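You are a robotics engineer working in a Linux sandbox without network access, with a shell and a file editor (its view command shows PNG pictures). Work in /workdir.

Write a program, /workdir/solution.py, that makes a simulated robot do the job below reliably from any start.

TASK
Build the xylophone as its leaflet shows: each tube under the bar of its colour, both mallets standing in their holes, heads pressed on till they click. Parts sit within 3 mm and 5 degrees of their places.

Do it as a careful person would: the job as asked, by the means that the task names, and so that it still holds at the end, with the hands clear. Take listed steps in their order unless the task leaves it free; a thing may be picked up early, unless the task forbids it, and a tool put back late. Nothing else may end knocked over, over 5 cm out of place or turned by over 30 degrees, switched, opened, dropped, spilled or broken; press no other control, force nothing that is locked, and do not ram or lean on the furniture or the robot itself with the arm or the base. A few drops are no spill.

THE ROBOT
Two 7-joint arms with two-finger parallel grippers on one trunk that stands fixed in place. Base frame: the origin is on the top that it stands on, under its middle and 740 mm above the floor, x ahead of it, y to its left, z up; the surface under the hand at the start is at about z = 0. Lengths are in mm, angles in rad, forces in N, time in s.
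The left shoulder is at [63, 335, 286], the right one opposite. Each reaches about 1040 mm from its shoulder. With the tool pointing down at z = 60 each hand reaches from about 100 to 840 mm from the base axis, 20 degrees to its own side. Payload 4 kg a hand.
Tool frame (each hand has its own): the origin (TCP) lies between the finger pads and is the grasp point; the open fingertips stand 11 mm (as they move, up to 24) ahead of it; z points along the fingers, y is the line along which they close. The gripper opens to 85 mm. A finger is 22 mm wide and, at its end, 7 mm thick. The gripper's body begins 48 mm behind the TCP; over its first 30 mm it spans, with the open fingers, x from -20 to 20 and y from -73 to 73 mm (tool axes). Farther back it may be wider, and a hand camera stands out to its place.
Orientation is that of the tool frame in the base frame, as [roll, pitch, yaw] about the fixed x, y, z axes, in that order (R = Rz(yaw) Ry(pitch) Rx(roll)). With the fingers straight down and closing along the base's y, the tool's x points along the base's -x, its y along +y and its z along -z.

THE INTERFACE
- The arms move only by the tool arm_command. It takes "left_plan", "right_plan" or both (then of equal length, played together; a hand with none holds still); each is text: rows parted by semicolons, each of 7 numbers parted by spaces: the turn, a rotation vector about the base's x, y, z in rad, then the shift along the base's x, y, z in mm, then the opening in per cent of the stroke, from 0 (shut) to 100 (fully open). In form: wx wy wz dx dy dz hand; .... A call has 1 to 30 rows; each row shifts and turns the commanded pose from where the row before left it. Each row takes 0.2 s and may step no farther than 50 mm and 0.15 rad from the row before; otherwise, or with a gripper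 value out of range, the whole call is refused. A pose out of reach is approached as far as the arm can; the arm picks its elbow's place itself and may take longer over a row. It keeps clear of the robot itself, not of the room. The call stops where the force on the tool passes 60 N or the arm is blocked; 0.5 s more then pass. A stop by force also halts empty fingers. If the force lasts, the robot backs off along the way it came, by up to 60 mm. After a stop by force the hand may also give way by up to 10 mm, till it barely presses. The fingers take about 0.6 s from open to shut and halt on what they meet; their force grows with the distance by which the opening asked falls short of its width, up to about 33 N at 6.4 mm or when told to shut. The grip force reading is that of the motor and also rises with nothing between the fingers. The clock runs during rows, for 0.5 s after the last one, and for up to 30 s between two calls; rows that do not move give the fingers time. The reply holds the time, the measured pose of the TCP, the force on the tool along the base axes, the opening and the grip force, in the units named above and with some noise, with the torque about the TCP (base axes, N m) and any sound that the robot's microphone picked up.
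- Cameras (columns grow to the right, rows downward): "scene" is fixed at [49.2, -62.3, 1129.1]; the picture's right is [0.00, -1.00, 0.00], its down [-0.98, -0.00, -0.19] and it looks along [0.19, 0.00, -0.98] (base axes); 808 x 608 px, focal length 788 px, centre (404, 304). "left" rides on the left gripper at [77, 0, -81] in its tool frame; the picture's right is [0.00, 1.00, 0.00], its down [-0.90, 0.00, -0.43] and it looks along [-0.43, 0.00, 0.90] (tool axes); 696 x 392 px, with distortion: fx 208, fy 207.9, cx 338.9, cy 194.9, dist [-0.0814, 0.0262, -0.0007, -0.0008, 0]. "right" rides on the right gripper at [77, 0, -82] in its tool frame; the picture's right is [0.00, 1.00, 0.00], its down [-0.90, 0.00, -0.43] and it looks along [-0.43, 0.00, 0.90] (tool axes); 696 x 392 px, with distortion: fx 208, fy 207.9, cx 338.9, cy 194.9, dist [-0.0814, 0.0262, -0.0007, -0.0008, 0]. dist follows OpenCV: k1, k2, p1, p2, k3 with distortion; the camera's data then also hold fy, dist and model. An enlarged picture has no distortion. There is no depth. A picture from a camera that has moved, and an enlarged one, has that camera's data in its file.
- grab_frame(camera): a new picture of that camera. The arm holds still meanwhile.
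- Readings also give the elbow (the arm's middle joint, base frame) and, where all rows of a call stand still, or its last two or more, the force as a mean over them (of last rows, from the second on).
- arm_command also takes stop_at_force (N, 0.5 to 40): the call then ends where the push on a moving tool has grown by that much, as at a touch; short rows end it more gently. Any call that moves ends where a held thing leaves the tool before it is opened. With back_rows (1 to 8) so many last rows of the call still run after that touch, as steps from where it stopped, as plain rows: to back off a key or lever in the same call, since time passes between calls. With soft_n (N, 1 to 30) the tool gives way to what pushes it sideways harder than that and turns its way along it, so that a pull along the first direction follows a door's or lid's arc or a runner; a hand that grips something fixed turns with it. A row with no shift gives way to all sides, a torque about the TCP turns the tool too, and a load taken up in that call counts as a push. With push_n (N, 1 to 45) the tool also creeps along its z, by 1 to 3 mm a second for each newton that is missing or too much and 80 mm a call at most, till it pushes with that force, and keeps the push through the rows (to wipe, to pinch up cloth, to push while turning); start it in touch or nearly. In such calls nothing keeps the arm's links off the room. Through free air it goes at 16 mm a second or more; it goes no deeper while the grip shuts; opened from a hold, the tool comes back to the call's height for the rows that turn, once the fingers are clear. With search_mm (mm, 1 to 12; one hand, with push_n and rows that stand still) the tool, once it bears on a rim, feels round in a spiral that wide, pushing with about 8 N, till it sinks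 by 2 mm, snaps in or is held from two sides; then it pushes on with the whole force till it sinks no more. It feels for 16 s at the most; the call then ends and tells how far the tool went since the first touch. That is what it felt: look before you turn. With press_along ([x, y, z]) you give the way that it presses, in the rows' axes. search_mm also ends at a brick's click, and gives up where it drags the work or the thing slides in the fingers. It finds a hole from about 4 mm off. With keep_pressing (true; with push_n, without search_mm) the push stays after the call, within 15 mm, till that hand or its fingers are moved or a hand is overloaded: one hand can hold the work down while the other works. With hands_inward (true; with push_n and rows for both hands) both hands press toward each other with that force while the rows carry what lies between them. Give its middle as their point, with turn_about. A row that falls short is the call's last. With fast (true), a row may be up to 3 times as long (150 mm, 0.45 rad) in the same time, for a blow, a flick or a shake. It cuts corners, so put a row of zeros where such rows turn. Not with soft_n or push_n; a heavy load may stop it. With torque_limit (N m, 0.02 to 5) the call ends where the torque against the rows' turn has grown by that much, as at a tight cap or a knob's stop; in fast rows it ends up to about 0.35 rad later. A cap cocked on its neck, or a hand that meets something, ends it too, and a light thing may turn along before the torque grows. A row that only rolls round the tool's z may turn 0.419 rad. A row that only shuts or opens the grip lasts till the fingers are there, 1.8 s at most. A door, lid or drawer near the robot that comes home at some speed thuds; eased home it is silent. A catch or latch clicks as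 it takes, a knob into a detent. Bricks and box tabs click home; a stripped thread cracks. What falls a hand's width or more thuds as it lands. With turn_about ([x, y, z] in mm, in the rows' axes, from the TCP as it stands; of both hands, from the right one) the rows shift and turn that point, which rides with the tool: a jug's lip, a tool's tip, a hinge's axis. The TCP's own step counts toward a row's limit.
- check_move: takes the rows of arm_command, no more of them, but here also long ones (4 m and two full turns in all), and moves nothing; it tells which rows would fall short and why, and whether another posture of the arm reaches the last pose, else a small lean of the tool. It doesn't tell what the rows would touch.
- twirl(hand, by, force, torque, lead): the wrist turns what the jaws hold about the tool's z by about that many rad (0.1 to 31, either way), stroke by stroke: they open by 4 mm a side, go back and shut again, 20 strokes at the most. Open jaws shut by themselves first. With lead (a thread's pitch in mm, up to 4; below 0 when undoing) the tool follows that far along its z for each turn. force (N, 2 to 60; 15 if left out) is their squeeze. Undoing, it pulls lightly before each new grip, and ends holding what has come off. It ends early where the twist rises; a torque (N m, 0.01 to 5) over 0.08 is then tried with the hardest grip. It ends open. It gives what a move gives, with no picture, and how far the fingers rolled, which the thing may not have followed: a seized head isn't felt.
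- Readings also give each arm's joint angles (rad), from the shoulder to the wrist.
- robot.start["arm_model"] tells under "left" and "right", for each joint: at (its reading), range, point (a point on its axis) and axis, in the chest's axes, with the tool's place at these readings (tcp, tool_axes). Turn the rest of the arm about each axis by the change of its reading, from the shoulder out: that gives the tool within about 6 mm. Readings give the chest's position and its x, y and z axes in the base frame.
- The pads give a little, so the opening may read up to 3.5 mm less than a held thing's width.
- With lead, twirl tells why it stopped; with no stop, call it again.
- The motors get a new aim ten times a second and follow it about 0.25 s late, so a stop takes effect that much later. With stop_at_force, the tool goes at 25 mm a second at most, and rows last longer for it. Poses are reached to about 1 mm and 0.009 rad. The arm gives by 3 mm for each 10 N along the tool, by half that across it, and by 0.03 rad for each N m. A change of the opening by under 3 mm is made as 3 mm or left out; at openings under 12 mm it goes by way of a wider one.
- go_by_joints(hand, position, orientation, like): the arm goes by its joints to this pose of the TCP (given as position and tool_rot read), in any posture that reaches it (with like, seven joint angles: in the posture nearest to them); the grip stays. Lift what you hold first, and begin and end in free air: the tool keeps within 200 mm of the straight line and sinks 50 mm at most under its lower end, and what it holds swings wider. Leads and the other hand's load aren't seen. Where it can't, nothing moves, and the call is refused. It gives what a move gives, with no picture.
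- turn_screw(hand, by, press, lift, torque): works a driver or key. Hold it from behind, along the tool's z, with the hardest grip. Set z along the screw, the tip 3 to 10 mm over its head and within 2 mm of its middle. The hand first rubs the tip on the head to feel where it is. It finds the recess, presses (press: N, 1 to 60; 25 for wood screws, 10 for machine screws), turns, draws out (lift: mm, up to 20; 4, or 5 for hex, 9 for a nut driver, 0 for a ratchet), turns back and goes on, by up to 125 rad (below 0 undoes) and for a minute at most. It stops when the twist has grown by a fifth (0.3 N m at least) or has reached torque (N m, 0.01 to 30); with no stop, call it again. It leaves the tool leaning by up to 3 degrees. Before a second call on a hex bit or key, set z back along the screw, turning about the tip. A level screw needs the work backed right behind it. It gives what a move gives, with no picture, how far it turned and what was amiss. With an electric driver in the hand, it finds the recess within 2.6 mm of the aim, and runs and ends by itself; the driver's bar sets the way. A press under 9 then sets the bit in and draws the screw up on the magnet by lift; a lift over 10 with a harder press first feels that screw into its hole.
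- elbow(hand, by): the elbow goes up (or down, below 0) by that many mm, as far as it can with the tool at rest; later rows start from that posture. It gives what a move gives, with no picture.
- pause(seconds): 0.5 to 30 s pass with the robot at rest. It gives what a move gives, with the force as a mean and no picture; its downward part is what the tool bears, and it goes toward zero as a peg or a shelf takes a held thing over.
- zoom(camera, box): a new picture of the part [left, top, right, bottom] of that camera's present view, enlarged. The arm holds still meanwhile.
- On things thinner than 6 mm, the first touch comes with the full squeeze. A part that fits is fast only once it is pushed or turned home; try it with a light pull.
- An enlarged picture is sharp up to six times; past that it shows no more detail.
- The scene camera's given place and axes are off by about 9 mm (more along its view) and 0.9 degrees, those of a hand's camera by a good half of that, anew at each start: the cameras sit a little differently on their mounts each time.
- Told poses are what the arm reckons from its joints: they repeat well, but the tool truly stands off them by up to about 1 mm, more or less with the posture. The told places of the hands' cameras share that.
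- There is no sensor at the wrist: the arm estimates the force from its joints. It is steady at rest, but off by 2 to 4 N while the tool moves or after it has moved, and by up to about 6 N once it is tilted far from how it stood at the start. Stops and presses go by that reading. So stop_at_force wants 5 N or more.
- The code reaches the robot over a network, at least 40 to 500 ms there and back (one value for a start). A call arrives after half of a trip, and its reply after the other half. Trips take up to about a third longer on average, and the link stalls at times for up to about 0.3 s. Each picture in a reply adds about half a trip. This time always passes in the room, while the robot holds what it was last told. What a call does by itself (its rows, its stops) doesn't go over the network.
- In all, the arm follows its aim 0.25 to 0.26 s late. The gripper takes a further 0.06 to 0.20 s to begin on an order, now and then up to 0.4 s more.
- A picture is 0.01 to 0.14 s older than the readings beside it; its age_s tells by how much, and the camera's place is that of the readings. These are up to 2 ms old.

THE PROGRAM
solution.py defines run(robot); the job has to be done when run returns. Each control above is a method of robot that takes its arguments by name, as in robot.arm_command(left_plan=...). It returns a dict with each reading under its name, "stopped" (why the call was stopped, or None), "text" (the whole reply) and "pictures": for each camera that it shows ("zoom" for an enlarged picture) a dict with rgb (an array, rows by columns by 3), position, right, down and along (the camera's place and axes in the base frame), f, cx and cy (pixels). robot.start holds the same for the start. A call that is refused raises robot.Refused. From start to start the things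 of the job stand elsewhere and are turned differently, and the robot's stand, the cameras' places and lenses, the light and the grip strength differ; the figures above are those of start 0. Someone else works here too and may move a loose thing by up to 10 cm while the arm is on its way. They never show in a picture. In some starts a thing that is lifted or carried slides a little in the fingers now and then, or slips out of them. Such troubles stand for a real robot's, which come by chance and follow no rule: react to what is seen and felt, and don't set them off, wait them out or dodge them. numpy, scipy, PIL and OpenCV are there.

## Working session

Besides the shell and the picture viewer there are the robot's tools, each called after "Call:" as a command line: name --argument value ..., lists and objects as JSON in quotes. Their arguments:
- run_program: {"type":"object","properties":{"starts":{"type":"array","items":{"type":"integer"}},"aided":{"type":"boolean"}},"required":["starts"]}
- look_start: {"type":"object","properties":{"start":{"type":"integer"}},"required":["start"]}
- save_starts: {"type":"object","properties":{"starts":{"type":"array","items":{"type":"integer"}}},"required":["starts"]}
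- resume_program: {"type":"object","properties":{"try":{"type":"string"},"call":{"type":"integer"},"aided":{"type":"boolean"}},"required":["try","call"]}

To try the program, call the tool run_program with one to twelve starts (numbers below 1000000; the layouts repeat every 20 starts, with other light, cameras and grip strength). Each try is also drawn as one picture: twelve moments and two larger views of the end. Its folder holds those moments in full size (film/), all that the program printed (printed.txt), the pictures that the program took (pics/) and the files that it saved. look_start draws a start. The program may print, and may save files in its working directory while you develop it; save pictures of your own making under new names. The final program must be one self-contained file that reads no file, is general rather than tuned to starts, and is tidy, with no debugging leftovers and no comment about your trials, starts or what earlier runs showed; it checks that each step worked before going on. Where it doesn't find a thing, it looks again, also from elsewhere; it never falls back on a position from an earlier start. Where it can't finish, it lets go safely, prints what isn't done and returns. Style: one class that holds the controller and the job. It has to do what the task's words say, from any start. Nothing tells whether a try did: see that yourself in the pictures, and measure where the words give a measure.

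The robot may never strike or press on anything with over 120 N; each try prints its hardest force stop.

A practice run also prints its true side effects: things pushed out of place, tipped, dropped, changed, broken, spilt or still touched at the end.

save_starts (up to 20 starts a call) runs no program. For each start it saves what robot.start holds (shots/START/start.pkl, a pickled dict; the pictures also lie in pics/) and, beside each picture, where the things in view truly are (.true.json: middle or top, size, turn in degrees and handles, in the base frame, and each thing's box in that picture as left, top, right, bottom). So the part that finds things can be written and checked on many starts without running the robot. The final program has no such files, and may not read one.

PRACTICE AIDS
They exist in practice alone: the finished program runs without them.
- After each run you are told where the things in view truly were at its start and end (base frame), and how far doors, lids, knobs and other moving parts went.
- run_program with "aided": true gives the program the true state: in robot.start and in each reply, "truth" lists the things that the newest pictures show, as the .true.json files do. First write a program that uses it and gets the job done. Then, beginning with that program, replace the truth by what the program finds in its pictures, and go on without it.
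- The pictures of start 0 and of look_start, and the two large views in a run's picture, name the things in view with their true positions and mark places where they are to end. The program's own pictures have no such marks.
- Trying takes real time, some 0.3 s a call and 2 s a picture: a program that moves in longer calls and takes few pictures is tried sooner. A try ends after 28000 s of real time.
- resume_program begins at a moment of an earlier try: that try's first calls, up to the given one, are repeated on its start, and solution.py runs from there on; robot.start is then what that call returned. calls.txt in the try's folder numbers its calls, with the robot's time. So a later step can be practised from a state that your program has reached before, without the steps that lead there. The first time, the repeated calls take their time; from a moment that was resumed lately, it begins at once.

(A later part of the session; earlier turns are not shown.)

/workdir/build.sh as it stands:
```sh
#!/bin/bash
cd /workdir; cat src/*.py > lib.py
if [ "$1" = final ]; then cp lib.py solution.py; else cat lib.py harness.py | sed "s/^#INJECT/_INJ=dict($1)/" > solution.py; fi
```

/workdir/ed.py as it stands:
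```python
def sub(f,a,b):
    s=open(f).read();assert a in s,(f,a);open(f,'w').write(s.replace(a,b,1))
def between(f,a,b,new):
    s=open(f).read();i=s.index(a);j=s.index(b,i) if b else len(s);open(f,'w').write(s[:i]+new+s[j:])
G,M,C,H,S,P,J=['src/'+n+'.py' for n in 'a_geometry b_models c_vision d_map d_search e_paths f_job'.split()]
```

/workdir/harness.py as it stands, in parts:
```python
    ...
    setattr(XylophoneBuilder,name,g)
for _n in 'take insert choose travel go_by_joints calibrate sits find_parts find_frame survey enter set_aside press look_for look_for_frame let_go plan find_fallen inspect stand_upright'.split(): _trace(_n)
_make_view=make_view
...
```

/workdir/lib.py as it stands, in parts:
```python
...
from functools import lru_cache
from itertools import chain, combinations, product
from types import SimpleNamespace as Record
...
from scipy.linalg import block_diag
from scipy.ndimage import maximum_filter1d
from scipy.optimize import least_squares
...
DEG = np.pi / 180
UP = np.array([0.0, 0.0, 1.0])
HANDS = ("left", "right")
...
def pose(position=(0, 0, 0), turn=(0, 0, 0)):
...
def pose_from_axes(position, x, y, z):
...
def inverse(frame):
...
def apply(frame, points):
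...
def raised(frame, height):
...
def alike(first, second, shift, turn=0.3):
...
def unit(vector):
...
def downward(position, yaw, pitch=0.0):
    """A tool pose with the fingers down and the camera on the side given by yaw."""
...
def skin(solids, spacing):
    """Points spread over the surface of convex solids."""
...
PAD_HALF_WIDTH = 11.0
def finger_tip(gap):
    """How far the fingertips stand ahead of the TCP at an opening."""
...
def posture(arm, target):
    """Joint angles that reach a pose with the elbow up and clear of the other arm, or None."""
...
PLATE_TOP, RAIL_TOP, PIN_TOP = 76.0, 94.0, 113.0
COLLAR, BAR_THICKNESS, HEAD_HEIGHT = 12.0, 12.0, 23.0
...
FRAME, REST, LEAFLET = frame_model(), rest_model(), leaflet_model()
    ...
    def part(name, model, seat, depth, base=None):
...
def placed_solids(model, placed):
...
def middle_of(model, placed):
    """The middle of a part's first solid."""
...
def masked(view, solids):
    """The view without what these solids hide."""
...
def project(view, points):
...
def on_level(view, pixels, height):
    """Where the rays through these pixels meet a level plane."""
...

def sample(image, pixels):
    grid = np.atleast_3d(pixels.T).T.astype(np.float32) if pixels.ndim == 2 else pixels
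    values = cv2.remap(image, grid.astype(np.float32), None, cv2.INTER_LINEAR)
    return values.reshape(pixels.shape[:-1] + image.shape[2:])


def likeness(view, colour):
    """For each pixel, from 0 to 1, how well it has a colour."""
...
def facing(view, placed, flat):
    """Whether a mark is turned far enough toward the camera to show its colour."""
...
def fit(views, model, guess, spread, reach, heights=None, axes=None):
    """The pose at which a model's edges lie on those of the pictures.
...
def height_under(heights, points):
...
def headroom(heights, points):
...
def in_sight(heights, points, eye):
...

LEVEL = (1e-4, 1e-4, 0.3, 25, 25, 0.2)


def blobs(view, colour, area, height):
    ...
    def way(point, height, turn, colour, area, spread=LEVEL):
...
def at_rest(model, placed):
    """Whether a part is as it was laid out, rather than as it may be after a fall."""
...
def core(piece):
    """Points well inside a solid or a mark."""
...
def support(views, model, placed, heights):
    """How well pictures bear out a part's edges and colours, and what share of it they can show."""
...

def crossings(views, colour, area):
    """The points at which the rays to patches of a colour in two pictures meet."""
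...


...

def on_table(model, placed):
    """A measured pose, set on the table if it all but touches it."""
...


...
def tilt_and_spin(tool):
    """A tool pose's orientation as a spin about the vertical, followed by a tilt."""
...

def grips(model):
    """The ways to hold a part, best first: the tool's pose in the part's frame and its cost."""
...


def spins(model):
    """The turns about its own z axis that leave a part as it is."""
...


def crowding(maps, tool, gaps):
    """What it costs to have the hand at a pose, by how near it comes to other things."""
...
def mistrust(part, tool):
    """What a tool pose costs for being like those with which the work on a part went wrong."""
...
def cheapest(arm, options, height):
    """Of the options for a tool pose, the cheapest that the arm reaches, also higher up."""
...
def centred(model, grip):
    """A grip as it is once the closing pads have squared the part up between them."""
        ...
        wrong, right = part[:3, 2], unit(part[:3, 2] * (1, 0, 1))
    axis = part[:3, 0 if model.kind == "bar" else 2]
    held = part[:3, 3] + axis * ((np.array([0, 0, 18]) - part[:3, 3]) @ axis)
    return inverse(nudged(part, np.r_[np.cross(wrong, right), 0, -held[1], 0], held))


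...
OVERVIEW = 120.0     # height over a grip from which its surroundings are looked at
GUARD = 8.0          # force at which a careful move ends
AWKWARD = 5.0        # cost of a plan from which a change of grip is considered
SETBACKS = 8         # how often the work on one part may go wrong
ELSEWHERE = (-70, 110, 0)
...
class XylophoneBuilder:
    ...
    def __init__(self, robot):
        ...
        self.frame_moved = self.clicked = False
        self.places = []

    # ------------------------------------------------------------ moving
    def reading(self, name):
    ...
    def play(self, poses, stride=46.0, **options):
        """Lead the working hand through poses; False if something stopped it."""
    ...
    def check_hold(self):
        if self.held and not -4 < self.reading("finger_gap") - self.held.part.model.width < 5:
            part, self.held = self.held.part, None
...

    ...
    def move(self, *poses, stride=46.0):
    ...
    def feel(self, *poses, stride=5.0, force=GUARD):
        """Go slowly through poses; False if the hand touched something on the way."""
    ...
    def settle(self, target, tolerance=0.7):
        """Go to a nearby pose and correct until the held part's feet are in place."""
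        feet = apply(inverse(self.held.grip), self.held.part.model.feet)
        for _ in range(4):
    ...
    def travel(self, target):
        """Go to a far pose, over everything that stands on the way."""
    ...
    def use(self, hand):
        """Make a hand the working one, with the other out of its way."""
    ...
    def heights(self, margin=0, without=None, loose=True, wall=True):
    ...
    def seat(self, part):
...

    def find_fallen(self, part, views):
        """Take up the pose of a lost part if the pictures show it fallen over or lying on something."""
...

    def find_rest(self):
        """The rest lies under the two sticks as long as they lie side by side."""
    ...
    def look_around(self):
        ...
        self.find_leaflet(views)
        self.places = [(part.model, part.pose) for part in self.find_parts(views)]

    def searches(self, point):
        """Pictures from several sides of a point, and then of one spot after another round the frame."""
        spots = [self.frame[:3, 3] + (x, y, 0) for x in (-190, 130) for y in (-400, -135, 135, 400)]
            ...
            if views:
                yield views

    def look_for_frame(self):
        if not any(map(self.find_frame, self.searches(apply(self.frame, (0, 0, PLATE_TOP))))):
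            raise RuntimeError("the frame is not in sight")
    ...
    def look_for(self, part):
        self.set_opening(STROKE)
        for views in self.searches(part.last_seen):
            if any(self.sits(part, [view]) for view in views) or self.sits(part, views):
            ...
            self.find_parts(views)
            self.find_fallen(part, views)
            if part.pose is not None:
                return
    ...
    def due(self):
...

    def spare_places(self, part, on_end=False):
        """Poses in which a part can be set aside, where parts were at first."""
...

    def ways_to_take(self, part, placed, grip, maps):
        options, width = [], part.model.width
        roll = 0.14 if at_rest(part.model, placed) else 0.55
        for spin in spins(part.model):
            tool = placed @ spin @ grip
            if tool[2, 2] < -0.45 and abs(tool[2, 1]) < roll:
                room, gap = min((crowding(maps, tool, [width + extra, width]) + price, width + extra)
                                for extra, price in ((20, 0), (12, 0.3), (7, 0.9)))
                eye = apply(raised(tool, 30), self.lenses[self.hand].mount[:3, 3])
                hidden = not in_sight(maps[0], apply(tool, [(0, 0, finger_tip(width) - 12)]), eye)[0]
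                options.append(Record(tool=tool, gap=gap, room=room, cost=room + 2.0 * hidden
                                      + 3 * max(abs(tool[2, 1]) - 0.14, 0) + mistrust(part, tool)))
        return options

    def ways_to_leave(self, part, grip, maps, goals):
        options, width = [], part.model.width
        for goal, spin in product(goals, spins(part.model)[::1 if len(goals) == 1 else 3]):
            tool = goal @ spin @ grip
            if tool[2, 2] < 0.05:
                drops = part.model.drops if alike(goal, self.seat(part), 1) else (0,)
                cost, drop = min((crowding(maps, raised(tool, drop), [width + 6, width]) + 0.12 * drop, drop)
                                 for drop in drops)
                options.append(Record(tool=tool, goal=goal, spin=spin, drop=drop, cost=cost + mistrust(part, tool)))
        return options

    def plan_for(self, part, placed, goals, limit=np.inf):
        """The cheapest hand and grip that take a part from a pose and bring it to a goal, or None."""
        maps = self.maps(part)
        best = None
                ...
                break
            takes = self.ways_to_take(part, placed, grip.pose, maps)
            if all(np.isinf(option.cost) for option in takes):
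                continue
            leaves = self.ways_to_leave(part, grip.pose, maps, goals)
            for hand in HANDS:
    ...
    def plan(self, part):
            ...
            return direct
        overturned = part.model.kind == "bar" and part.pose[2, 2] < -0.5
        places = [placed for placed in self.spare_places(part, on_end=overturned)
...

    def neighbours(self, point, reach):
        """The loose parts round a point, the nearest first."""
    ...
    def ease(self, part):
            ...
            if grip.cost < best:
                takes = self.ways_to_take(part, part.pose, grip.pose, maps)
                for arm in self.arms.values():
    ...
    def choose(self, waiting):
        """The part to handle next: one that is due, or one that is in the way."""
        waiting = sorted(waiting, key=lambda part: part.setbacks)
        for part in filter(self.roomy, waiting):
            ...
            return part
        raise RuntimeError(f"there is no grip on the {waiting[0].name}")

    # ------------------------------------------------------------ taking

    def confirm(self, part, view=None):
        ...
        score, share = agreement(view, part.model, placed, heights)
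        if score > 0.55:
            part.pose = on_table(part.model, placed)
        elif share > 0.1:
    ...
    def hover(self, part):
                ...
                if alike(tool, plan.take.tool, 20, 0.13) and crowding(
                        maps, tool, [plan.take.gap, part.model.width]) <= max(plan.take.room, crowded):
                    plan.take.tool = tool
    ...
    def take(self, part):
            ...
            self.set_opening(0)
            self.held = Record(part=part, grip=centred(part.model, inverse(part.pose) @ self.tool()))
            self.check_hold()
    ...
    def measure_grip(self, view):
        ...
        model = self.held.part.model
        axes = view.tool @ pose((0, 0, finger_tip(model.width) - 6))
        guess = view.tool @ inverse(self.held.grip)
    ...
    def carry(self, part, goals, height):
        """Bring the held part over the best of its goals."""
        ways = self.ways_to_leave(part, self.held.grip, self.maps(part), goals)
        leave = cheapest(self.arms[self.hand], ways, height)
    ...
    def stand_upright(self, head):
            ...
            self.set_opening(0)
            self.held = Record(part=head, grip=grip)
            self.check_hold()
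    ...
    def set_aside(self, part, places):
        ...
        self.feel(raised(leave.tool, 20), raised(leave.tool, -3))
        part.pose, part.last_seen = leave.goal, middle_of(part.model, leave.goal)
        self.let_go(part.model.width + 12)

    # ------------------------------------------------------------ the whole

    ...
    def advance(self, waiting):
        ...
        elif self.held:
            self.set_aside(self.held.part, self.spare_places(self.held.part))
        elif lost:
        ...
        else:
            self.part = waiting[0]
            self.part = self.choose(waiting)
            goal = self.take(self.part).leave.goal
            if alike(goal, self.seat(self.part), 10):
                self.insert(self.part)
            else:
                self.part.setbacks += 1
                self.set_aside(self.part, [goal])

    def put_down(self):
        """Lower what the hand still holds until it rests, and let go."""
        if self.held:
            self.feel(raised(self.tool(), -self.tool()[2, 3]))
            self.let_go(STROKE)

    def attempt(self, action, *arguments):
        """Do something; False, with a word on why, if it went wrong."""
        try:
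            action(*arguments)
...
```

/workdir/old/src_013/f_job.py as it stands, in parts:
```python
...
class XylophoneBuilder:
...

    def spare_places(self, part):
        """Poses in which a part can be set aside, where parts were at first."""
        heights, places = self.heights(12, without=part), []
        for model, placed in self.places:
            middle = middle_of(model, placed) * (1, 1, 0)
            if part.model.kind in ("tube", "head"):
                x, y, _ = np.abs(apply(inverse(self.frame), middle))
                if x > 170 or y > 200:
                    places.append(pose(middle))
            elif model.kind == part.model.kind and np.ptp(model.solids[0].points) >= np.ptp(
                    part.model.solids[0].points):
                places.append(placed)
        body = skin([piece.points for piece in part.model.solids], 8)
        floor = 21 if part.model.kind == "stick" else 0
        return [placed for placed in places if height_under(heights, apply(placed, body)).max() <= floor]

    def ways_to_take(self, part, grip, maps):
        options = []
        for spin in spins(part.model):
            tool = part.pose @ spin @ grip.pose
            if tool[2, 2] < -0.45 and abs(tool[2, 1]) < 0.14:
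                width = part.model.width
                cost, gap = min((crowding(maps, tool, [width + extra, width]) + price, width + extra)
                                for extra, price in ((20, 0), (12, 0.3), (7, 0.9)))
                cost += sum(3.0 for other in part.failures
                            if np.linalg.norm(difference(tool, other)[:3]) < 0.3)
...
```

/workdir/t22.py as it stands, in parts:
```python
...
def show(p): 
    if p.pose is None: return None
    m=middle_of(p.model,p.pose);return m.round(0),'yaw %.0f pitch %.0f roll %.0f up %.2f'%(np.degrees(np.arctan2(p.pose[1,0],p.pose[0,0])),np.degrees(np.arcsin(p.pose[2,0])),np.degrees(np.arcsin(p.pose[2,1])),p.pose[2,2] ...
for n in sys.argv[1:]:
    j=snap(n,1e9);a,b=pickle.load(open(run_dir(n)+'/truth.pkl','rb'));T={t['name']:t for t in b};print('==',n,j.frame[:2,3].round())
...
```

```bash
cd /workdir && for r in 013_start136 014_start149; do echo == $r; grep -B9 -A40 -m1 "slipped out" runs/$r/log.txt | grep "#[0-9]* arm\|TRUE.*bar\|> travel" | sed 's/  */ /g; s/ q [-0-9. ]*/ /' | cut -c1-150 | head -14; done; for f in $(grep -l "slipped out" runs/01[345]*/log.txt); do c=$(grep -m1 -o "the [a-z]* bar slipped" $f | cut -d' ' -f2); echo $f $c $(grep -A60 -m1 "slipped out" $f | grep -m1 "TRUE $c-dot" | cut -c8-); done
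```

```text
== 013_start136
 344.2 #194 arm l 8 {'stop_at_force': 8.0} [298.2, -161.3, 29.6] F [0.0, -0.3, 2.0] gap 39.5 
 347.0 #196 arm l 1 [298.2, -161.3, 29.5] F [-0.1, -0.3, 2.0] gap 28.0 
 348.7 #197 arm l 4 [298.0, -161.3, 69.2] F [-2.3, 0.5, -0.4] gap 28.0 
 350.2 > travel <301.1 -296.3 197.4|179 20>
 350.2 #199 arm l 9 [298.7, -193.7, 170.7] F [-1.2, -0.3, 1.3] gap 0.0 stopped in row 4 (left hand): the held thing left the tool; the commanded pose 
 351.9 #200 arm l 1 [298.3, -194.0, 170.6] F [-1.1, 0.3, 1.7] gap 84.7 
 353.6 > travel <287.8 -167.3 244.4|-65 0>
 353.6 #202 arm l 18 [287.4, -166.9, 245.0] F [0.0, 1.1, 0.4] gap 84.7 
 358.3 TRUE orange-dot bar [360.0, -170.0, 6.0] -92.0 0
 358.3 > travel <150.0 650.0 400.0|74 0>
 358.3 #205 arm l 30 [150.0, 649.1, 399.0] F [0.0, 0.0, 0.1] gap 84.7 
 368.8 #206 arm l 2 [150.4, 648.8, 399.0] F [0.1, 0.1, 0.0] gap 84.7 
 370.0 > travel <486.4 67.4 146.9|7 0>
 370.0 #208 arm r 29 [486.8, 68.2, 147.5] F [-0.4, -1.0, 0.0] gap 85.0 
== 014_start149
 460.4 #271 arm l 7 {'stop_at_force': 8.0} [393.7, 265.5, 26.9] F [3.4, 0.5, 2.1] gap 48.4 
 463.1 #273 arm l 1 [393.5, 265.5, 26.6] F [3.2, 0.4, 2.0] gap 28.1 
 465.0 #274 arm l 4 [393.7, 265.4, 67.4] F [2.4, 1.4, -1.0] gap 28.1 
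 466.6 > travel <378.0 -173.0 194.7|0 0>
 466.6 #276 arm l 16 [382.9, -44.2, 175.4] F [2.9, -0.3, 0.9] gap 0.0 stopped in row 11 (left hand): the held thing left the tool; the commanded pose 
 469.8 #277 arm l 1 [382.7, -44.2, 175.2] F [1.9, 0.1, 0.2] gap 85.2 
 471.4 > travel <364.5 -22.1 244.4|-49 0>
 471.4 #279 arm l 11 [364.1, -21.2, 243.9] F [2.2, 0.2, 0.8] gap 85.2 
 474.8 TRUE blue-dot bar [421.0, 134.0, 6.0] -130.0 0
 474.8 > travel <421.6 134.5 146.9|-40 0>
 474.8 #282 arm l 8 [421.1, 134.5, 146.4] F [1.5, -0.3, 1.7] gap 85.2 
 480.7 #284 arm l 6 [420.9, 134.2, 56.6] F [1.6, 1.1, 2.4] gap 48.4 
 483.3 #286 arm l 7 {'stop_at_force': 8.0} [420.7, 134.7, 26.4] F [2.2, -0.1, 1.8] gap 48.4 
 486.0 #288 arm l 1 [420.9, 134.8, 26.8] F [2.2, -0.2, 1.8] gap 28.1 
runs/013_start122/log.txt blue TRUE blue-dot bar [379.0, -72.0, 172.0] -91.0 1
runs/013_start131/log.txt blue TRUE blue-dot bar [354.0, -6.0, 6.0] -88.0 0
runs/013_start134/log.txt red TRUE red-dot bar [247.0, -170.0, 6.0] 87.0 0
runs/013_start136/log.txt orange TRUE orange-dot bar [360.0, -170.0, 6.0] -92.0 0
runs/013_start139/log.txt orange TRUE orange-dot bar [378.0, 298.0, 6.0] -98.0 0
runs/014_start148/log.txt orange TRUE orange-dot bar [217.0, -128.0, 6.0] 97.0 0
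runs/014_start149/log.txt blue TRUE blue-dot bar [421.0, 134.0, 6.0] -130.0 0
runs/015_start162/log.txt yellow TRUE yellow-dot bar [441.0, 435.0, 6.0] -96.0 0
runs/015_start169/log.txt yellow TRUE yellow-dot bar [484.0, 321.0, 6.0] -90.0 0
runs/015_start174/log.txt blue TRUE blue-dot bar [135.0, -78.0, 6.0] 109.0 0
```

```bash
cd /workdir && cat > p6.py <<'EOF'
from ed import *
between(S,'def crossings(','def on_table(','''def evidence(views, colours, points, known, heights):
    """How many pictures show a colour at each point that the known solids do not account for,
    less those that lack it there."""
    shown, votes = [], np.zeros(points.shape[:-1])
    for view in views:
        like = np.max([likeness(view, colour) for colour in colours], axis=0)
        worth = np.where(like > 0.4, masked(view, known).free, -1) * view.free
        shown.append(sample(worth, project(view, points)))
    some = np.max(shown, axis=0) > 0
    for view, worth in zip(views, shown):
        worth[some] *= in_sight(heights, points[some], view.camera[:3, 3])
        votes += worth
    return votes


def rods(votes, points, length):
    """Poses whose x axis, over a length, runs through the cells of a grid that have most votes."""
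    cloud = points[votes > 1.5]
    if len(cloud) < 20:
        return []
    generator = np.random.default_rng(0)
    middles, others = cloud[generator.integers(len(cloud), size=(2, 40000))]
    spans = np.linalg.norm(others - middles, axis=1)
    near = (spans > 0.25 * length) & (spans < length)
    axes = unit(others[near] - middles[near])
    middles = middles[near] + axes * generator.uniform(0, 0.6 * length, (len(axes), 1))
    line = middles[:, None] + axes[:, None] * np.linspace(-0.47, 0.47, 20)[:, None] * length
    cells = np.moveaxis(line - points[0, 0, 0], -1, 0) / CELL
    sums = map_coordinates(uniform_filter(votes, 3), cells, order=1, cval=-1).mean(axis=1)
    found = []
    while len(found) < 5 and sums.max(initial=0) > 0.3:
        best = np.argmax(sums)
        side = unit(np.cross(UP, axes[best]) + 1e-6)
        found.append(pose_from_axes(middles[best], axes[best], side, np.cross(axes[best], side)))
        sums[(np.linalg.norm(middles - middles[best], axis=1) < 15) & (np.abs(axes @ axes[best]) > 0.985)] = 0
    return found


def tumbles(views, model, spot, known, heights):
    """The poses near a spot at which pictures from several sides may show a part that has fallen."""
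    body = model.solids[0 if model.kind != "tube" else 1]
    colours = {model.colour, body.colour or model.colour}
    grid = np.mgrid[-220:220:CELL, -220:220:CELL, CELL / 2:170:CELL]
    points = np.moveaxis(grid, 0, -1) + spot * (1, 1, 0)
    votes = evidence(views, colours, points.reshape(-1, *points.shape[2:]), known, heights)
    if model.kind == "bar":
        turns = [(quarter * 90 * DEG, 0, 0) for quarter in range(4)]
    else:
        turns = [(0, side * 90 * DEG, 0) for side in (-1, 1)]
    shell = skin([piece.points for piece in model.solids], 6)
    found = []
    for rod in rods(votes.reshape(points.shape[:-1]), points, np.ptp(body.points, axis=0).max()):
        for turn in turns:
            placed = rod @ pose(turn=turn) @ pose(-body.points.mean(axis=0))
            for reach in (12, 4):
                placed = fit(views, model, placed, (0.02, 0.15, 0.15, 12, 8, 8), reach, heights, rod)
            score, share = support(views, model, placed, heights)
            fresh = evidence(views, colours, apply(placed, core(body))[None], known, heights).mean()
            afloat = max(abs(headroom(heights, apply(placed, shell))) - 4, 0)
            if share > 0.4 and fresh > 0.3:
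                found.append((score - min(0.015 * afloat, 0.15) - 0.05 * (placed[2, 2] < -0.5), placed))
    return found


''')
sub(S,"LEVEL = (1e-4, 1e-4, 0.3, 25, 25, 0.2)\n","LEVEL = (1e-4, 1e-4, 0.3, 25, 25, 0.2)\nCELL = 5.0\n")
sub(G,"from scipy.ndimage import maximum_filter1d","from scipy.ndimage import map_coordinates, maximum_filter1d, uniform_filter")
sub(G,"from itertools import chain, combinations, product","from itertools import chain, product")
sub(C,'''def sample(image, pixels):
''','''def sample(image, pixels):
    if not pixels.size:
        return np.zeros(pixels.shape[:-1] + image.shape[2:])
''')
between(J,'    def find_fallen(','    def find_rest','''    def find_fallen(self, part, views, spot):
        """Take up the pose of a lost part if the pictures show it fallen over or lying on something."""
        known = placed_solids(FRAME, self.frame)[1:] + placed_solids(LEAFLET, self.leaflet)
        for other in self.parts:
            if other.pose is not None and other is not part:
                known += placed_solids(other.model, other.pose)
        found = tumbles(views, part.model, spot, known, self.heights(without=part, wall=False))
        score, placed = max(found, key=lambda item: item[0], default=(0, None))
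        if score > 0.5:
            part.pose, part.last_seen = on_table(part.model, placed), middle_of(part.model, placed)

''')
EOF
python p6.py; ./build.sh; cat > t23.py <<'EOF'
# offline: find_fallen on every look_for of the given runs
from rv import *
import re,lib
def show(m,p): return '%s yaw %.0f pitch %.0f tilt %.0f'%(middle_of(m,p).round(0),np.degrees(np.arctan2(p[1,0],p[0,0]))-90,np.degrees(np.arcsin(p[2,0])),np.degrees(np.arccos(p[2,2].clip(-1,1))))
_t=lib.tumbles;LAST=[]
def tt(*a):
    LAST[:]=sorted(_t(*a),key=lambda x:-x[0]);return LAST
lib.tumbles=tt
for n in sys.argv[1:]:
    V,F=load(n);L=open(run_dir(n)+'/log.txt').read().split('\n');true={};start=None
    for k,l in enumerate(L):
        m=re.search(r'TRUE (\w+)-dot bar (.*)',l)
        if m: true[m[1]]=m[2]
        if '> look_for ' in l: start=float(l.split()[0]);first=True
        m=re.search(r'> find_fallen (\w+ \w+) \[(.*?)\]',l)
        if m:
            j=snap(n,start);p=[q for q in j.parts if q.name==m[1]][0];vs=[view(V,int(i)) for i in re.findall(r'\d+',m[2])]
            spot=np.mean([on_level(v,np.array(v.image.shape[1::-1])/2.,0) for v in vs],axis=0)
            if first: spot=p.last_seen
            first=False;p.pose=None;j.find_parts(vs);flat=p.pose is not None;t0=time.time();p.pose=None
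            j.find_fallen(p,vs,spot)
            print(n[-3:],m[1],vs[0].index,spot[:2].round(),'flat' if flat else '','|',p.pose is not None and show(p.model,p.pose),[round(x[0],2) for x in LAST[:4]],'TRUE',true.get(m[1].split()[0]),'%.0fs'%(time.time()-t0),flush=True)
EOF
(python t23.py 016_start{183,185,187,188,197} > o1.txt 2>&1 & python t23.py 016_start{193,181,190,191,195} > o2.txt 2>&1; wait); cat o1.txt o2.txt | sed 's/np.float64//g; s/  */ /g'
```

```text
183 yellow bar 57 [ 328. -389.] | [ 325. -413. 108.] yaw 89 pitch -0 tilt 90 [(0.85), (0.85), (0.85), (0.85)] TRUE [324.0, -413.0, 108.0] -65.0 90 3s
183 yellow bar 60 [ 462. -274.] | False [(0.21), (0.13), (0.08), (0.05)] TRUE [324.0, -413.0, 108.0] -65.0 90 3s
183 yellow bar 63 [ 461. -546.] | [ 325. -412. 107.] yaw 88 pitch -0 tilt 89 [(0.76), (0.76), (0.75), (0.37)] TRUE [324.0, -413.0, 108.0] -65.0 90 3s
183 yellow bar 66 [ 162. -253.] | False [(0.24), (0.22), (0.19), (0.19)] TRUE [324.0, -413.0, 108.0] -65.0 90 3s
183 yellow bar 69 [ 141. -548.] | False [] TRUE [324.0, -413.0, 108.0] -65.0 90 0s
183 yellow bar 72 [461. -8.] | False [] TRUE [324.0, -413.0, 108.0] -65.0 90 0s
183 green bar 78 [ 342. -267.] | [ 342. -172. 6.] yaw -260 pitch -0 tilt 180 [(0.89), (0.89), (0.89), (0.89)] TRUE [341.0, -172.0, 6.0] 100.0 180 4s
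185 yellow bar 60 [379. 9.] | [377. -10. 100.] yaw 90 pitch 0 tilt 180 [(0.78), (0.78), (0.78), (0.78)] TRUE [376.0, -9.0, 100.0] 90.0 180 5s
187 red bar 48 [418. 209.] flat | [429. 220. 7.] yaw 75 pitch 0 tilt 0 [(0.87), (0.87), (0.87), (0.87)] TRUE [430.0, 221.0, 6.0] -105.0 0 3s
187 orange bar 54 [299. -9.] | [222. -17. 59.] yaw 84 pitch -37 tilt 143 [(0.77), (0.64), (0.64), (0.64)] TRUE [223.0, -16.0, 61.0] -92.0 142 3s
188 red bar 47 [ 398. -205.] flat | [ 339. -153. 6.] yaw -85 pitch -0 tilt 1 [(0.91), (0.91), (0.91), (0.91)] TRUE [340.0, -153.0, 6.0] -85.0 0 4s
197 red bar 47 [398. 151.] flat | [407. 186. 6.] yaw -265 pitch 0 tilt 0 [(0.84), (0.84), (0.84), (0.84)] TRUE [408.0, 187.0, 6.0] -85.0 0 3s
197 orange bar 53 [254. 143.] flat | [223. 159. 6.] yaw -94 pitch 0 tilt 180 [(0.93), (0.93), (0.93), (0.93)] TRUE [223.0, 160.0, 6.0] -94.0 0 4s
193 orange bar 54 [383. 53.] | False [(0.45), (0.44), (0.42), (0.4)] TRUE [345.0, 75.0, 108.0] -156.0 90 4s
193 orange bar 57 [511. 123.] | False [(0.15), (0.09), (0.08), (0.03)] TRUE [345.0, 75.0, 108.0] -156.0 90 2s
193 orange bar 60 [190. 122.] | [345. 76. 111.] yaw -89 pitch 2 tilt 90 [(0.51), (0.51), (0.51), (0.46)] TRUE [345.0, 75.0, 108.0] -156.0 90 4s
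181 green tube 22 [ 365. -234.] flat | [ 414. -250. 42.] yaw -0 pitch -2 tilt 2 [(0.89), (0.89), (0.88), (0.87)] TRUE None 2s
181 green bar 84 [414. 163.] flat | [386. 180. 6.] yaw -92 pitch 0 tilt 0 [(0.99), (0.99), (0.99), (0.99)] TRUE [384.0, 180.0, 6.0] -92.0 0 3s
190 yellow bar 54 [196. 256.] flat | [153. 214. 6.] yaw -108 pitch 0 tilt 0 [(0.97), (0.96), (0.96), (0.96)] TRUE [152.0, 213.0, 6.0] -107.0 0 4s
190 green bar 60 [463. 134.] flat | False [(0.48), (0.47), (0.47), (0.47)] TRUE [394.0, 153.0, 14.0] -85.0 41 4s
190 blue bar 66 [409. 70.] | [436. 231. 6.] yaw -267 pitch -0 tilt 180 [(0.88), (0.88), (0.88), (0.88)] TRUE [433.0, 230.0, 6.0] -87.0 180 4s
191 orange bar 48 [ 409. -203.] flat | [ 338. -177. 6.] yaw -112 pitch -0 tilt 0 [(0.98), (0.98), (0.98), (0.98)] TRUE [338.0, -177.0, 6.0] -111.0 0 4s
191 red bar 54 [ 372. -226.] flat | [ 359. -204. 18.] yaw -269 pitch -5 tilt 175 [(0.76), (0.76), (0.76), (0.76)] TRUE [359.0, -204.0, 17.0] -88.0 13 4s
195 blue tube 16 [ 393. -271.] flat | [ 404. -221. 37.] yaw -90 pitch -3 tilt 7 [(0.85), (0.8), (0.76), (0.72)] TRUE None 2s
195 yellow bar 67 [336. 300.] flat | [332. 330. 6.] yaw -88 pitch -0 tilt 0 [(0.89), (0.89), (0.89), (0.89)] TRUE [333.0, 331.0, 6.0] 91.0 0 4s
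```

```bash
cd /workdir && cat > p6.py <<'EOF'
from ed import *
sub(S,"turns = [(quarter * 90 * DEG, 0, 0) for quarter in range(4)]","turns = [(roll * DEG, 0, 0) for roll in range(0, 360, 45)]")
sub(S,"(0.02, 0.15, 0.15, 12, 8, 8)","(0.04, 0.15, 0.15, 12, 8, 8)")
between(S,'            if share > 0.4 and fresh','def on_table(','''            if score > 0.4 and share > 0.4 and fresh > 0.3:
                dotted = model.kind == "bar" and any(facing(view, placed, model.marks[0]) for view in views)
                found.append((score + 0.2 * dotted - min(0.015 * afloat, 0.15), placed))
    return found


''')
between(J,'        score, placed = max(found, key=lambda item: item[0], default=(0, None))','    def find_rest','''        if found:
            placed = max(found, key=lambda item: item[0])[1]
            part.pose, part.last_seen = on_table(part.model, placed), middle_of(part.model, placed)

''')
sub(J,'''"""Pictures from several sides of a point, and then of one spot after another round the frame."""''','''"""A point, and then one spot after another round the frame, with pictures from several sides."""''')
sub(J,"                yield views\n","                yield spot, views\n")
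sub(J,"        if not any(map(self.find_frame, self.searches(apply(self.frame, (0, 0, PLATE_TOP))))):","        if not any(self.find_frame(views) for _, views in self.searches(self.frame[:3, 3] + PLATE_TOP * UP)):")
sub(J,"        for views in self.searches(part.last_seen):","        for spot, views in self.searches(part.last_seen):")
sub(J,'''            self.find_fallen(part, views)
''','''            self.find_fallen(part, views, spot)
''')
# grips
between(P,'def grips(model):','def spins(','''def grip_at(point, bite, pitch, width, cost):
    """A grip whose fingertips reach past a point of the part by the bite."""
    tool = downward(point, 0, pitch * DEG) @ pose((0, 0, bite - finger_tip(width)))
    return Record(pose=tool, width=width, cost=cost)


def bar_grips(model):
    """The ways to hold a bar, from each of its four long faces."""
    end, found = model.length / 2 - 12, []
    for quarter, x, pitch in product(range(4), (0, 30, -30, 55, -55, end, -end),
                                     (0, -20, 20, -40, 40, -55, 55)):
        width, height = (model.width, BAR_THICKNESS)[::(-1) ** quarter]
        z = height / 2 - 9 + 6 * np.cos(pitch * DEG) + PAD_HALF_WIDTH * abs(np.sin(pitch * DEG))
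        cost = abs(x) / 70 + (abs(pitch) + max(pitch, 0)) / 50 + 1.5 * (pitch > 20)
        grip = grip_at((x, 0, z), 6, pitch, width, cost)
        grip.pose = pose(BAR_THICKNESS / 2 * UP, (quarter * 90 * DEG, 0, 0)) @ grip.pose
        found.append(grip)
    return found


def grips(model):
    """The ways to hold a part, best first: the tool's pose in the part's frame, width and cost."""
    if model.kind == "bar":
        found = bar_grips(model)
    elif model.kind == "stick":
        found = [grip_at(z * UP, 5, pitch, model.width, abs(z - 105) / 30 + abs(pitch + 45) / 20)
                 for z in (105, 95, 115) for pitch in (-45, -55, -35, -65, -75, -90)]
        found.append(grip_at(90 * UP, 2.5, -90, model.width, 3))
    else:
        bite = 7.0 if model.kind == "tube" else 9.0
        found = [grip_at((model.height - 5) * UP, bite, pitch, model.width,
                         abs(pitch) / 40 + max(pitch, 0) / 20)
                 for pitch in (0, -12, 12, -25, 25, -40, 40, -55)]
        found.append(grip_at((model.height - 8) * UP, 4, -55, model.width, 2))
    return sorted(found, key=lambda grip: grip.cost)


def tipped(model):
    """Poses from which a bar that is let go falls flat, dot up, and those in which it stays over."""
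    end, side = model.length / 2, model.width / 2
    ways = [((-end, 0, 0), (0, -slope, 0)) for slope in (45, 55, 65)]
    ways += [((0, -side, 0), (45, 0, 0)), ((0, 0, 0), (90, 0, 0)), ((0, 0, 0), (180, 0, 0))]
    return [on_table(model, pose(edge, np.multiply(turn, DEG)) @ pose(np.negative(edge)))
            for edge, turn in ways]


''')
between(P,'''    if model.kind == "bar":
        wrong, right''','    axis = part[:3, 0 if','''    if model.kind == "bar":
        wrong = max(part[:3, 1], part[:3, 2], key=lambda side: abs(side[1]))
        right = np.array([0, np.sign(wrong[1]), 0])
    else:
        wrong, right = part[:3, 2], unit(part[:3, 2] * (1, 0, 1))
''')
sub(P,'''    held = part[:3, 3] + axis * ((np.array([0, 0, 18]) - part[:3, 3]) @ axis)''','''    middle = middle_of(model, part)
    held = middle + axis * ((18 * UP - middle) @ axis)''')
# job
sub(J,'self.reading("finger_gap") - self.held.part.model.width < 5','self.reading("finger_gap") - self.held.width < 5')
between(J,'    def spare_places(','    def ways_to_take','''    def spare_places(self, part):
        """Poses in which a part can be set down clear of the others, the nearest first."""
        model, near = part.model, part.last_seen
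        spots = [self.frame[:3, 3] + (x, side * y, 0)
                 for x in (-130, -30, 70) for y in range(230, 480, 60) for side in (-1, 1)]
        if model.kind == "stick":
            places = self.stick_places
        elif model.kind == "bar":
            places = [pose(spot, yaw * DEG * UP) for spot in spots for yaw in range(0, 360, 45)]
        else:
            places = map(pose, spots)
        heights = self.heights(20, without=part)
        body = skin([piece.points for piece in model.solids], 8)
        floor = 21 if model.kind == "stick" else 0
        free = [placed for placed in places if height_under(heights, apply(placed, body)).max() <= floor]
        return sorted(free, key=lambda placed: np.linalg.norm(placed[:3, 3] - near))

    def goals_aside(self, part):
        """Where a part may be let go: flat, or tipped if it is a bar whose dot is not up."""
        places = self.spare_places(part)
        if part.model.kind != "bar" or part.pose[2, 2] > 0.6:
            return places
        return [placed @ tip for placed in places[:32] for tip in tipped(part.model)]

''')
between(J,'    def ways_to_take','    def plan_for','''    def ways_to_take(self, part, placed, grip, maps):
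        options = []
        roll = 0.14 if at_rest(part.model, placed) else 0.72
        for spin in spins(part.model):
            tool = placed @ spin @ grip.pose
            if tool[2, 2] < -0.45 and abs(tool[2, 1]) < roll:
                room, gap = min((crowding(maps, tool, [grip.width + extra, grip.width]) + price, grip.width + extra)
                                for extra, price in ((20, 0), (12, 0.3), (7, 0.9)))
                eye = apply(raised(tool, 30), self.lenses[self.hand].mount[:3, 3])
                hidden = not in_sight(maps[0], apply(tool, [(0, 0, finger_tip(grip.width) - 12)]), eye)[0]
                options.append(Record(tool=tool, width=grip.width, gap=gap, room=room, cost=room + 2.0 * hidden
                                      + 3 * max(abs(tool[2, 1]) - 0.14, 0) + mistrust(part, tool)))
        return options

    def ways_to_leave(self, part, grip, maps, goals):
        options, width = [], grip.width
        for goal, spin in product(goals, spins(part.model)[::1 if len(goals) == 1 else 3]):
            tool = goal @ spin @ grip.pose
            if tool[2, 2] < 0.05 and abs(tool[2, 1]) < 0.75:
                drops = part.model.drops if alike(goal, self.seat(part), 1) else (0,)
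                cost, drop = min((crowding(maps, raised(tool, drop), [width + 6, width]) + 0.12 * drop, drop)
                                 for drop in drops)
                if part.model.kind == "bar":
                    cost += 6 * (1 - goal[2, 2])
                options.append(Record(tool=tool, goal=goal, spin=spin, drop=drop, cost=cost + mistrust(part, tool)))
        return options

''')
s=open(J).read()
s=s.replace('self.ways_to_take(part, placed, grip.pose, maps)','self.ways_to_take(part, placed, grip, maps)').replace('self.ways_to_leave(part, grip.pose, maps, goals)','self.ways_to_leave(part, grip, maps, goals)').replace('self.ways_to_take(part, part.pose, grip.pose, maps)','self.ways_to_take(part, part.pose, grip, maps)')
s=s.replace('self.ways_to_leave(part, self.held.grip, self.maps(part), goals)','self.ways_to_leave(part, self.held, self.maps(part), goals)').replace('self.held.grip','self.held.pose')
s=s.replace('[plan.take.gap, part.model.width]','[plan.take.gap, plan.take.width]')
s=s.replace('Record(part=part, grip=centred(part.model, inverse(part.pose) @ self.tool()))','Record(part=part, width=plan.take.width,\n                               pose=centred(part.model, inverse(part.pose) @ self.tool()))')
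s=s.replace('Record(part=head, grip=grip)','grip').replace('grip, gap = self.held.pose, head.model.width + 12','grip, gap = self.held, head.model.width + 12')
s=s.replace('pose((0, 0, finger_tip(model.width) - 6))','pose((0, 0, finger_tip(self.held.width) - 6))')
s=s.replace('self.spare_places(self.held.part)','self.goals_aside(self.held.part)')
s=s.replace('        self.places = []\n','        self.stick_places = []\n').replace('        self.places = [(part.model, part.pose) for part in self.find_parts(views)]\n','        self.stick_places = [part.pose for part in self.find_parts(views) if part.model.kind == "stick"]\n')
open(J,'w').write(s)
between(J,'        overturned = part.model.kind','    def neighbours','''        goals = [goal for goal in self.goals_aside(part) if not alike(goal, part.pose, 25, 1)]
        if due and goals and at_rest(part.model, goals[0]):
            limit = direct.cost - 1.5 if direct else np.inf
            goals = [goal for goal in goals[:24] if self.plan_for(part, goal, [seat], limit)]
        return goals and self.plan_for(part, part.pose, goals) or direct

    def plan_drag(self, part):
        """How to draw a bar that lies flat to where the fingers have room, or None."""
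        if part.model.kind != "bar" or abs(part.pose[2, 2]) < 0.98 or part.pose[2, 3] > 16:
            return None
        seated = [other for other in self.parts if other.seated]
        heights = self.supposing(seated, None, lambda: self.heights(without=part))
        middle = middle_of(part.model, part.pose)
        body = middle + 0.85 * (skin(placed_solids(part.model, part.pose), 4) - middle) / (0.87, 1, 1)
        yaw, maps, plans = np.arctan2(part.pose[1, 0], part.pose[0, 0]), self.maps(part), []
        presses = [downward(middle + BAR_THICKNESS / 2 * UP, yaw + side * 90 * DEG, pitch * DEG)
                   @ pose((np.sign(pitch) * PAD_HALF_WIDTH, 0, -finger_tip(SPREAD)))
                   for side in (-1, 1) for pitch in (0, -15, 15, -30, 30)]
        for heading, length in product(yaw + np.arange(0, 360, 45) * DEG, (25, 50, 90, 140)):
            shift = length * np.array([np.cos(heading), np.sin(heading), 0])
            if any(height_under(heights, body + share * shift).max() > 0 for share in np.linspace(0.1, 1, 10)):
                continue
            cost = length / 40 + self.supposing([part], pose(shift) @ part.pose, lambda: self.ease(part))
            options = [Record(tool=tool, shift=shift, cost=cost + 4 * (1 + tool[2, 2]) + mistrust(part, tool) + max(
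                crowding(maps, pose(share * shift + 2 * UP) @ tool, [SPREAD]) for share in (0, 0.5, 1)))
                for tool in presses]
            for hand in HANDS:
                best = self.lenses[hand].sure and cheapest(self.arms[hand], options, OVERVIEW)
                if best and posture(self.arms[hand], pose(shift) @ best.tool) is not None:
                    plans.append(Record(hand=hand, part=part, **vars(best)))
        return min(plans, key=lambda plan: plan.cost, default=None)

''')
sub(J,'''        raise RuntimeError(f"there is no grip on the {waiting[0].name}")

''','''        return None

''')
sub(J,'"""The part to handle next: one that is due, or one that is in the way."""','"""The part to handle next: one that is due or in the way; None if none can be taken."""')
sub(J,"waiting = sorted(waiting, key=lambda part: part.setbacks)","waiting = sorted(waiting, key=lambda part: (at_rest(part.model, part.pose), part.setbacks))")
sub(J,'''        if score > 0.55:
            part.pose = on_table''','''        if score > (0.55 if at_rest(part.model, part.pose) else 0.35):
            part.pose = on_table''')
between(J,'''        part.pose, part.last_seen = leave.goal, middle_of''','    # ------------------------------------------------------------ the whole','''        part.pose = leave.goal if at_rest(part.model, leave.goal) else None
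        part.last_seen = middle_of(part.model, leave.goal)
        self.let_go(self.held.width + 12)

    def make_room(self, waiting):
        """Draw a bar that is wedged in out into the open, under two fingertips."""
        near = [self.neighbours(middle_of(part.model, part.pose), 80) for part in waiting]
        plan = next(filter(None, map(self.plan_drag, chain(waiting, *near))), None)
        if not plan:
            self.part.pose = None
            raise RuntimeError(f"there is no grip on the {self.part.name}")
        part = self.part = plan.part
        part.setbacks += 1
        self.use(plan.hand)
        self.trying, self.openings[self.hand] = plan, SPREAD
        self.travel(raised(plan.tool, OVERVIEW))
        self.move(raised(plan.tool, 30), stride=30)
        press = inverse(part.pose) @ plan.tool
        self.confirm(part)
        self.feel(raised(part.pose @ press, 10), raised(part.pose @ press, -6), stride=3)
        self.play([pose(plan.shift) @ self.tool()], stride=6, push_n=GUARD, press_along=[0, 0, -1])
        part.pose, part.last_seen = None, middle_of(part.model, part.pose) + plan.shift
        self.let_go(SPREAD)

''')
between(J,'''            self.part = waiting[0]
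''','    def put_down','''            self.part = waiting[0]
            chosen = self.choose(waiting)
            if chosen:
                self.handle(chosen)
            else:
                self.make_room(waiting)

    def handle(self, part):
        """Take a part and seat it, or set it aside if that is the plan."""
        self.part = part
        goal = self.take(part).leave.goal
        if alike(goal, self.seat(part), 10):
            self.insert(part)
        else:
            part.setbacks += 1
            self.set_aside(part, [goal])

''')
sub(J,"SETBACKS = 8 ","SPREAD = 50.0        # opening of the fingers that drag a bar\nSETBACKS = 10")
sub('harness.py',"find_fallen inspect","find_fallen make_room plan_drag inspect")
EOF
python p6.py; ./build.sh; cat > t24.py <<'EOF'
# offline: plans for fallen bars
from rv import *
import re
def f(p): t,s=tilt_and_spin(p);return '%s spin %.0f tilt %.0f'%(p[:3,3].round(),s/DEG,np.linalg.norm(t)/DEG)
cases={'183':('yellow',(325,-413,108),0,0,90),'193':('orange',(345,75,108),0,0,90),'185':('yellow',(377,-10,100),0,0,180),'187':('orange',(222,-17,60),174,37,180),'181':None,'195':None,'190':None}
for n in sys.argv[1:]:
    j=snap('016_start'+n,1e9);j.stick_places=[];j.held=None;c=cases[n];a,b=pickle.load(open(run_dir('016_start'+n)+'/truth.pkl','rb'))
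    for p in j.parts: p.failures=[]
    if c:
        p=[q for q in j.steps[1] if q.model.colour==c[0]][0];p.pose=pose(c[1],c[2]*DEG*UP)@pose(turn=(0,c[3]*DEG,0))@pose(turn=(c[4]*DEG,0,0))@pose(-6*UP);p.last_seen=np.array(c[1])
    t0=time.time();w=j.due();print('==',n,[p.name for p in w])
    for p in w:
        t0=time.time();pl=j.plan(p)
        print('  ',p.name,pl and (pl.hand,round(pl.cost,1),f(pl.take.tool),pl.take.width,'->',f(pl.leave.tool),'goal up %.2f'%pl.leave.goal[2,2]),'%.0fs'%(time.time()-t0))
        if not pl:
            t0=time.time();d=j.plan_drag(p);print('     drag',d and (d.hand,round(d.cost,1),f(d.tool),d.shift.round()),'%.0fs'%(time.time()-t0))
EOF
(python t24.py 183 193 185 > o1.txt 2>&1 & python t24.py 187 181 195 190 > o2.txt 2>&1; wait); cat o1.txt o2.txt | sed 's/np.float64//g; s/array//g'
```

```text
== 183 ['yellow bar', 'green bar', 'blue bar']
   yellow bar ('right', (1.9), '[ 325. -413.  137.] spin 0 tilt 0', 12.0, '->', '[ 390. -172.   35.] spin 45 tilt 45', 'goal up 0.71') 18s
   green bar None 47s
     drag ('left', (0.7), '[ 306. -104.   33.] spin -94 tilt 0', ([25., -2.,  0.])) 3s
   blue bar ('right', (0.1), '[363. -39.  27.] spin 6 tilt 0', 28.0, '->', '[ 329. -474.  121.] spin -0 tilt 0', 'goal up 1.00') 0s
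== 193 ['orange bar', 'green bar']
   orange bar ('left', (2.2), '[351.  75. 140.] spin -0 tilt 20', 12.0, '->', '[443. 354.  37.] spin 37 tilt 48', 'goal up 0.71') 13s
   green bar ('left', (2.7), '[296. 235.  29.] spin 6 tilt 20', 28.0, '->', '[385. -31. 123.] spin -0 tilt 20', 'goal up 1.00') 1s
== 185 ['yellow bar', 'green bar']
   yellow bar ('left', (3.9), '[388. -10. 122.] spin -0 tilt 40', 28.0, '->', '[449. 263.  69.] spin -90 tilt 85', 'goal up 0.57') 3s
   green bar None 27s
     drag ('right', (0.8), '[311. 204.  33.] spin 80 tilt 0', ([25., -4.,  0.])) 4s
== 187 ['orange bar']
   orange bar ('left', (5.2), '[194. -14.  67.] spin -6 tilt 3', 28.0, '->', '[364. 139.  57.] spin -135 tilt 75', 'goal up 0.42') 4s
== 181 ['green bar']
   green bar None 44s
     drag ('right', (0.7), '[385. 180.  33.] spin 88 tilt 0', ([18., 17.,  0.])) 8s
== 195 ['yellow bar', 'blue bar']
   yellow bar None 21s
     drag ('right', (1.7), '[331. 335.  35.] spin 92 tilt 15', ([-1., 25.,  0.])) 4s
   blue bar None 20s
     drag ('right', (1.5), '[321. 302.  35.] spin 91 tilt 15', ([  1., -25.,   0.])) 4s
== 190 ['orange bar', 'green bar', 'blue bar']
   orange bar None 21s
     drag ('right', (8.5), '[364. 181.  33.] spin 93 tilt 0', ([-19.,  17.,   0.])) 1s
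   green bar None 20s
     drag None 0s
   blue bar ('right', (6.5), '[454. 233.  29.] spin -177 tilt 40', 28.0, '->', '[374. 306.  42.] spin 45 tilt 75', 'goal up 0.42') 4s
```

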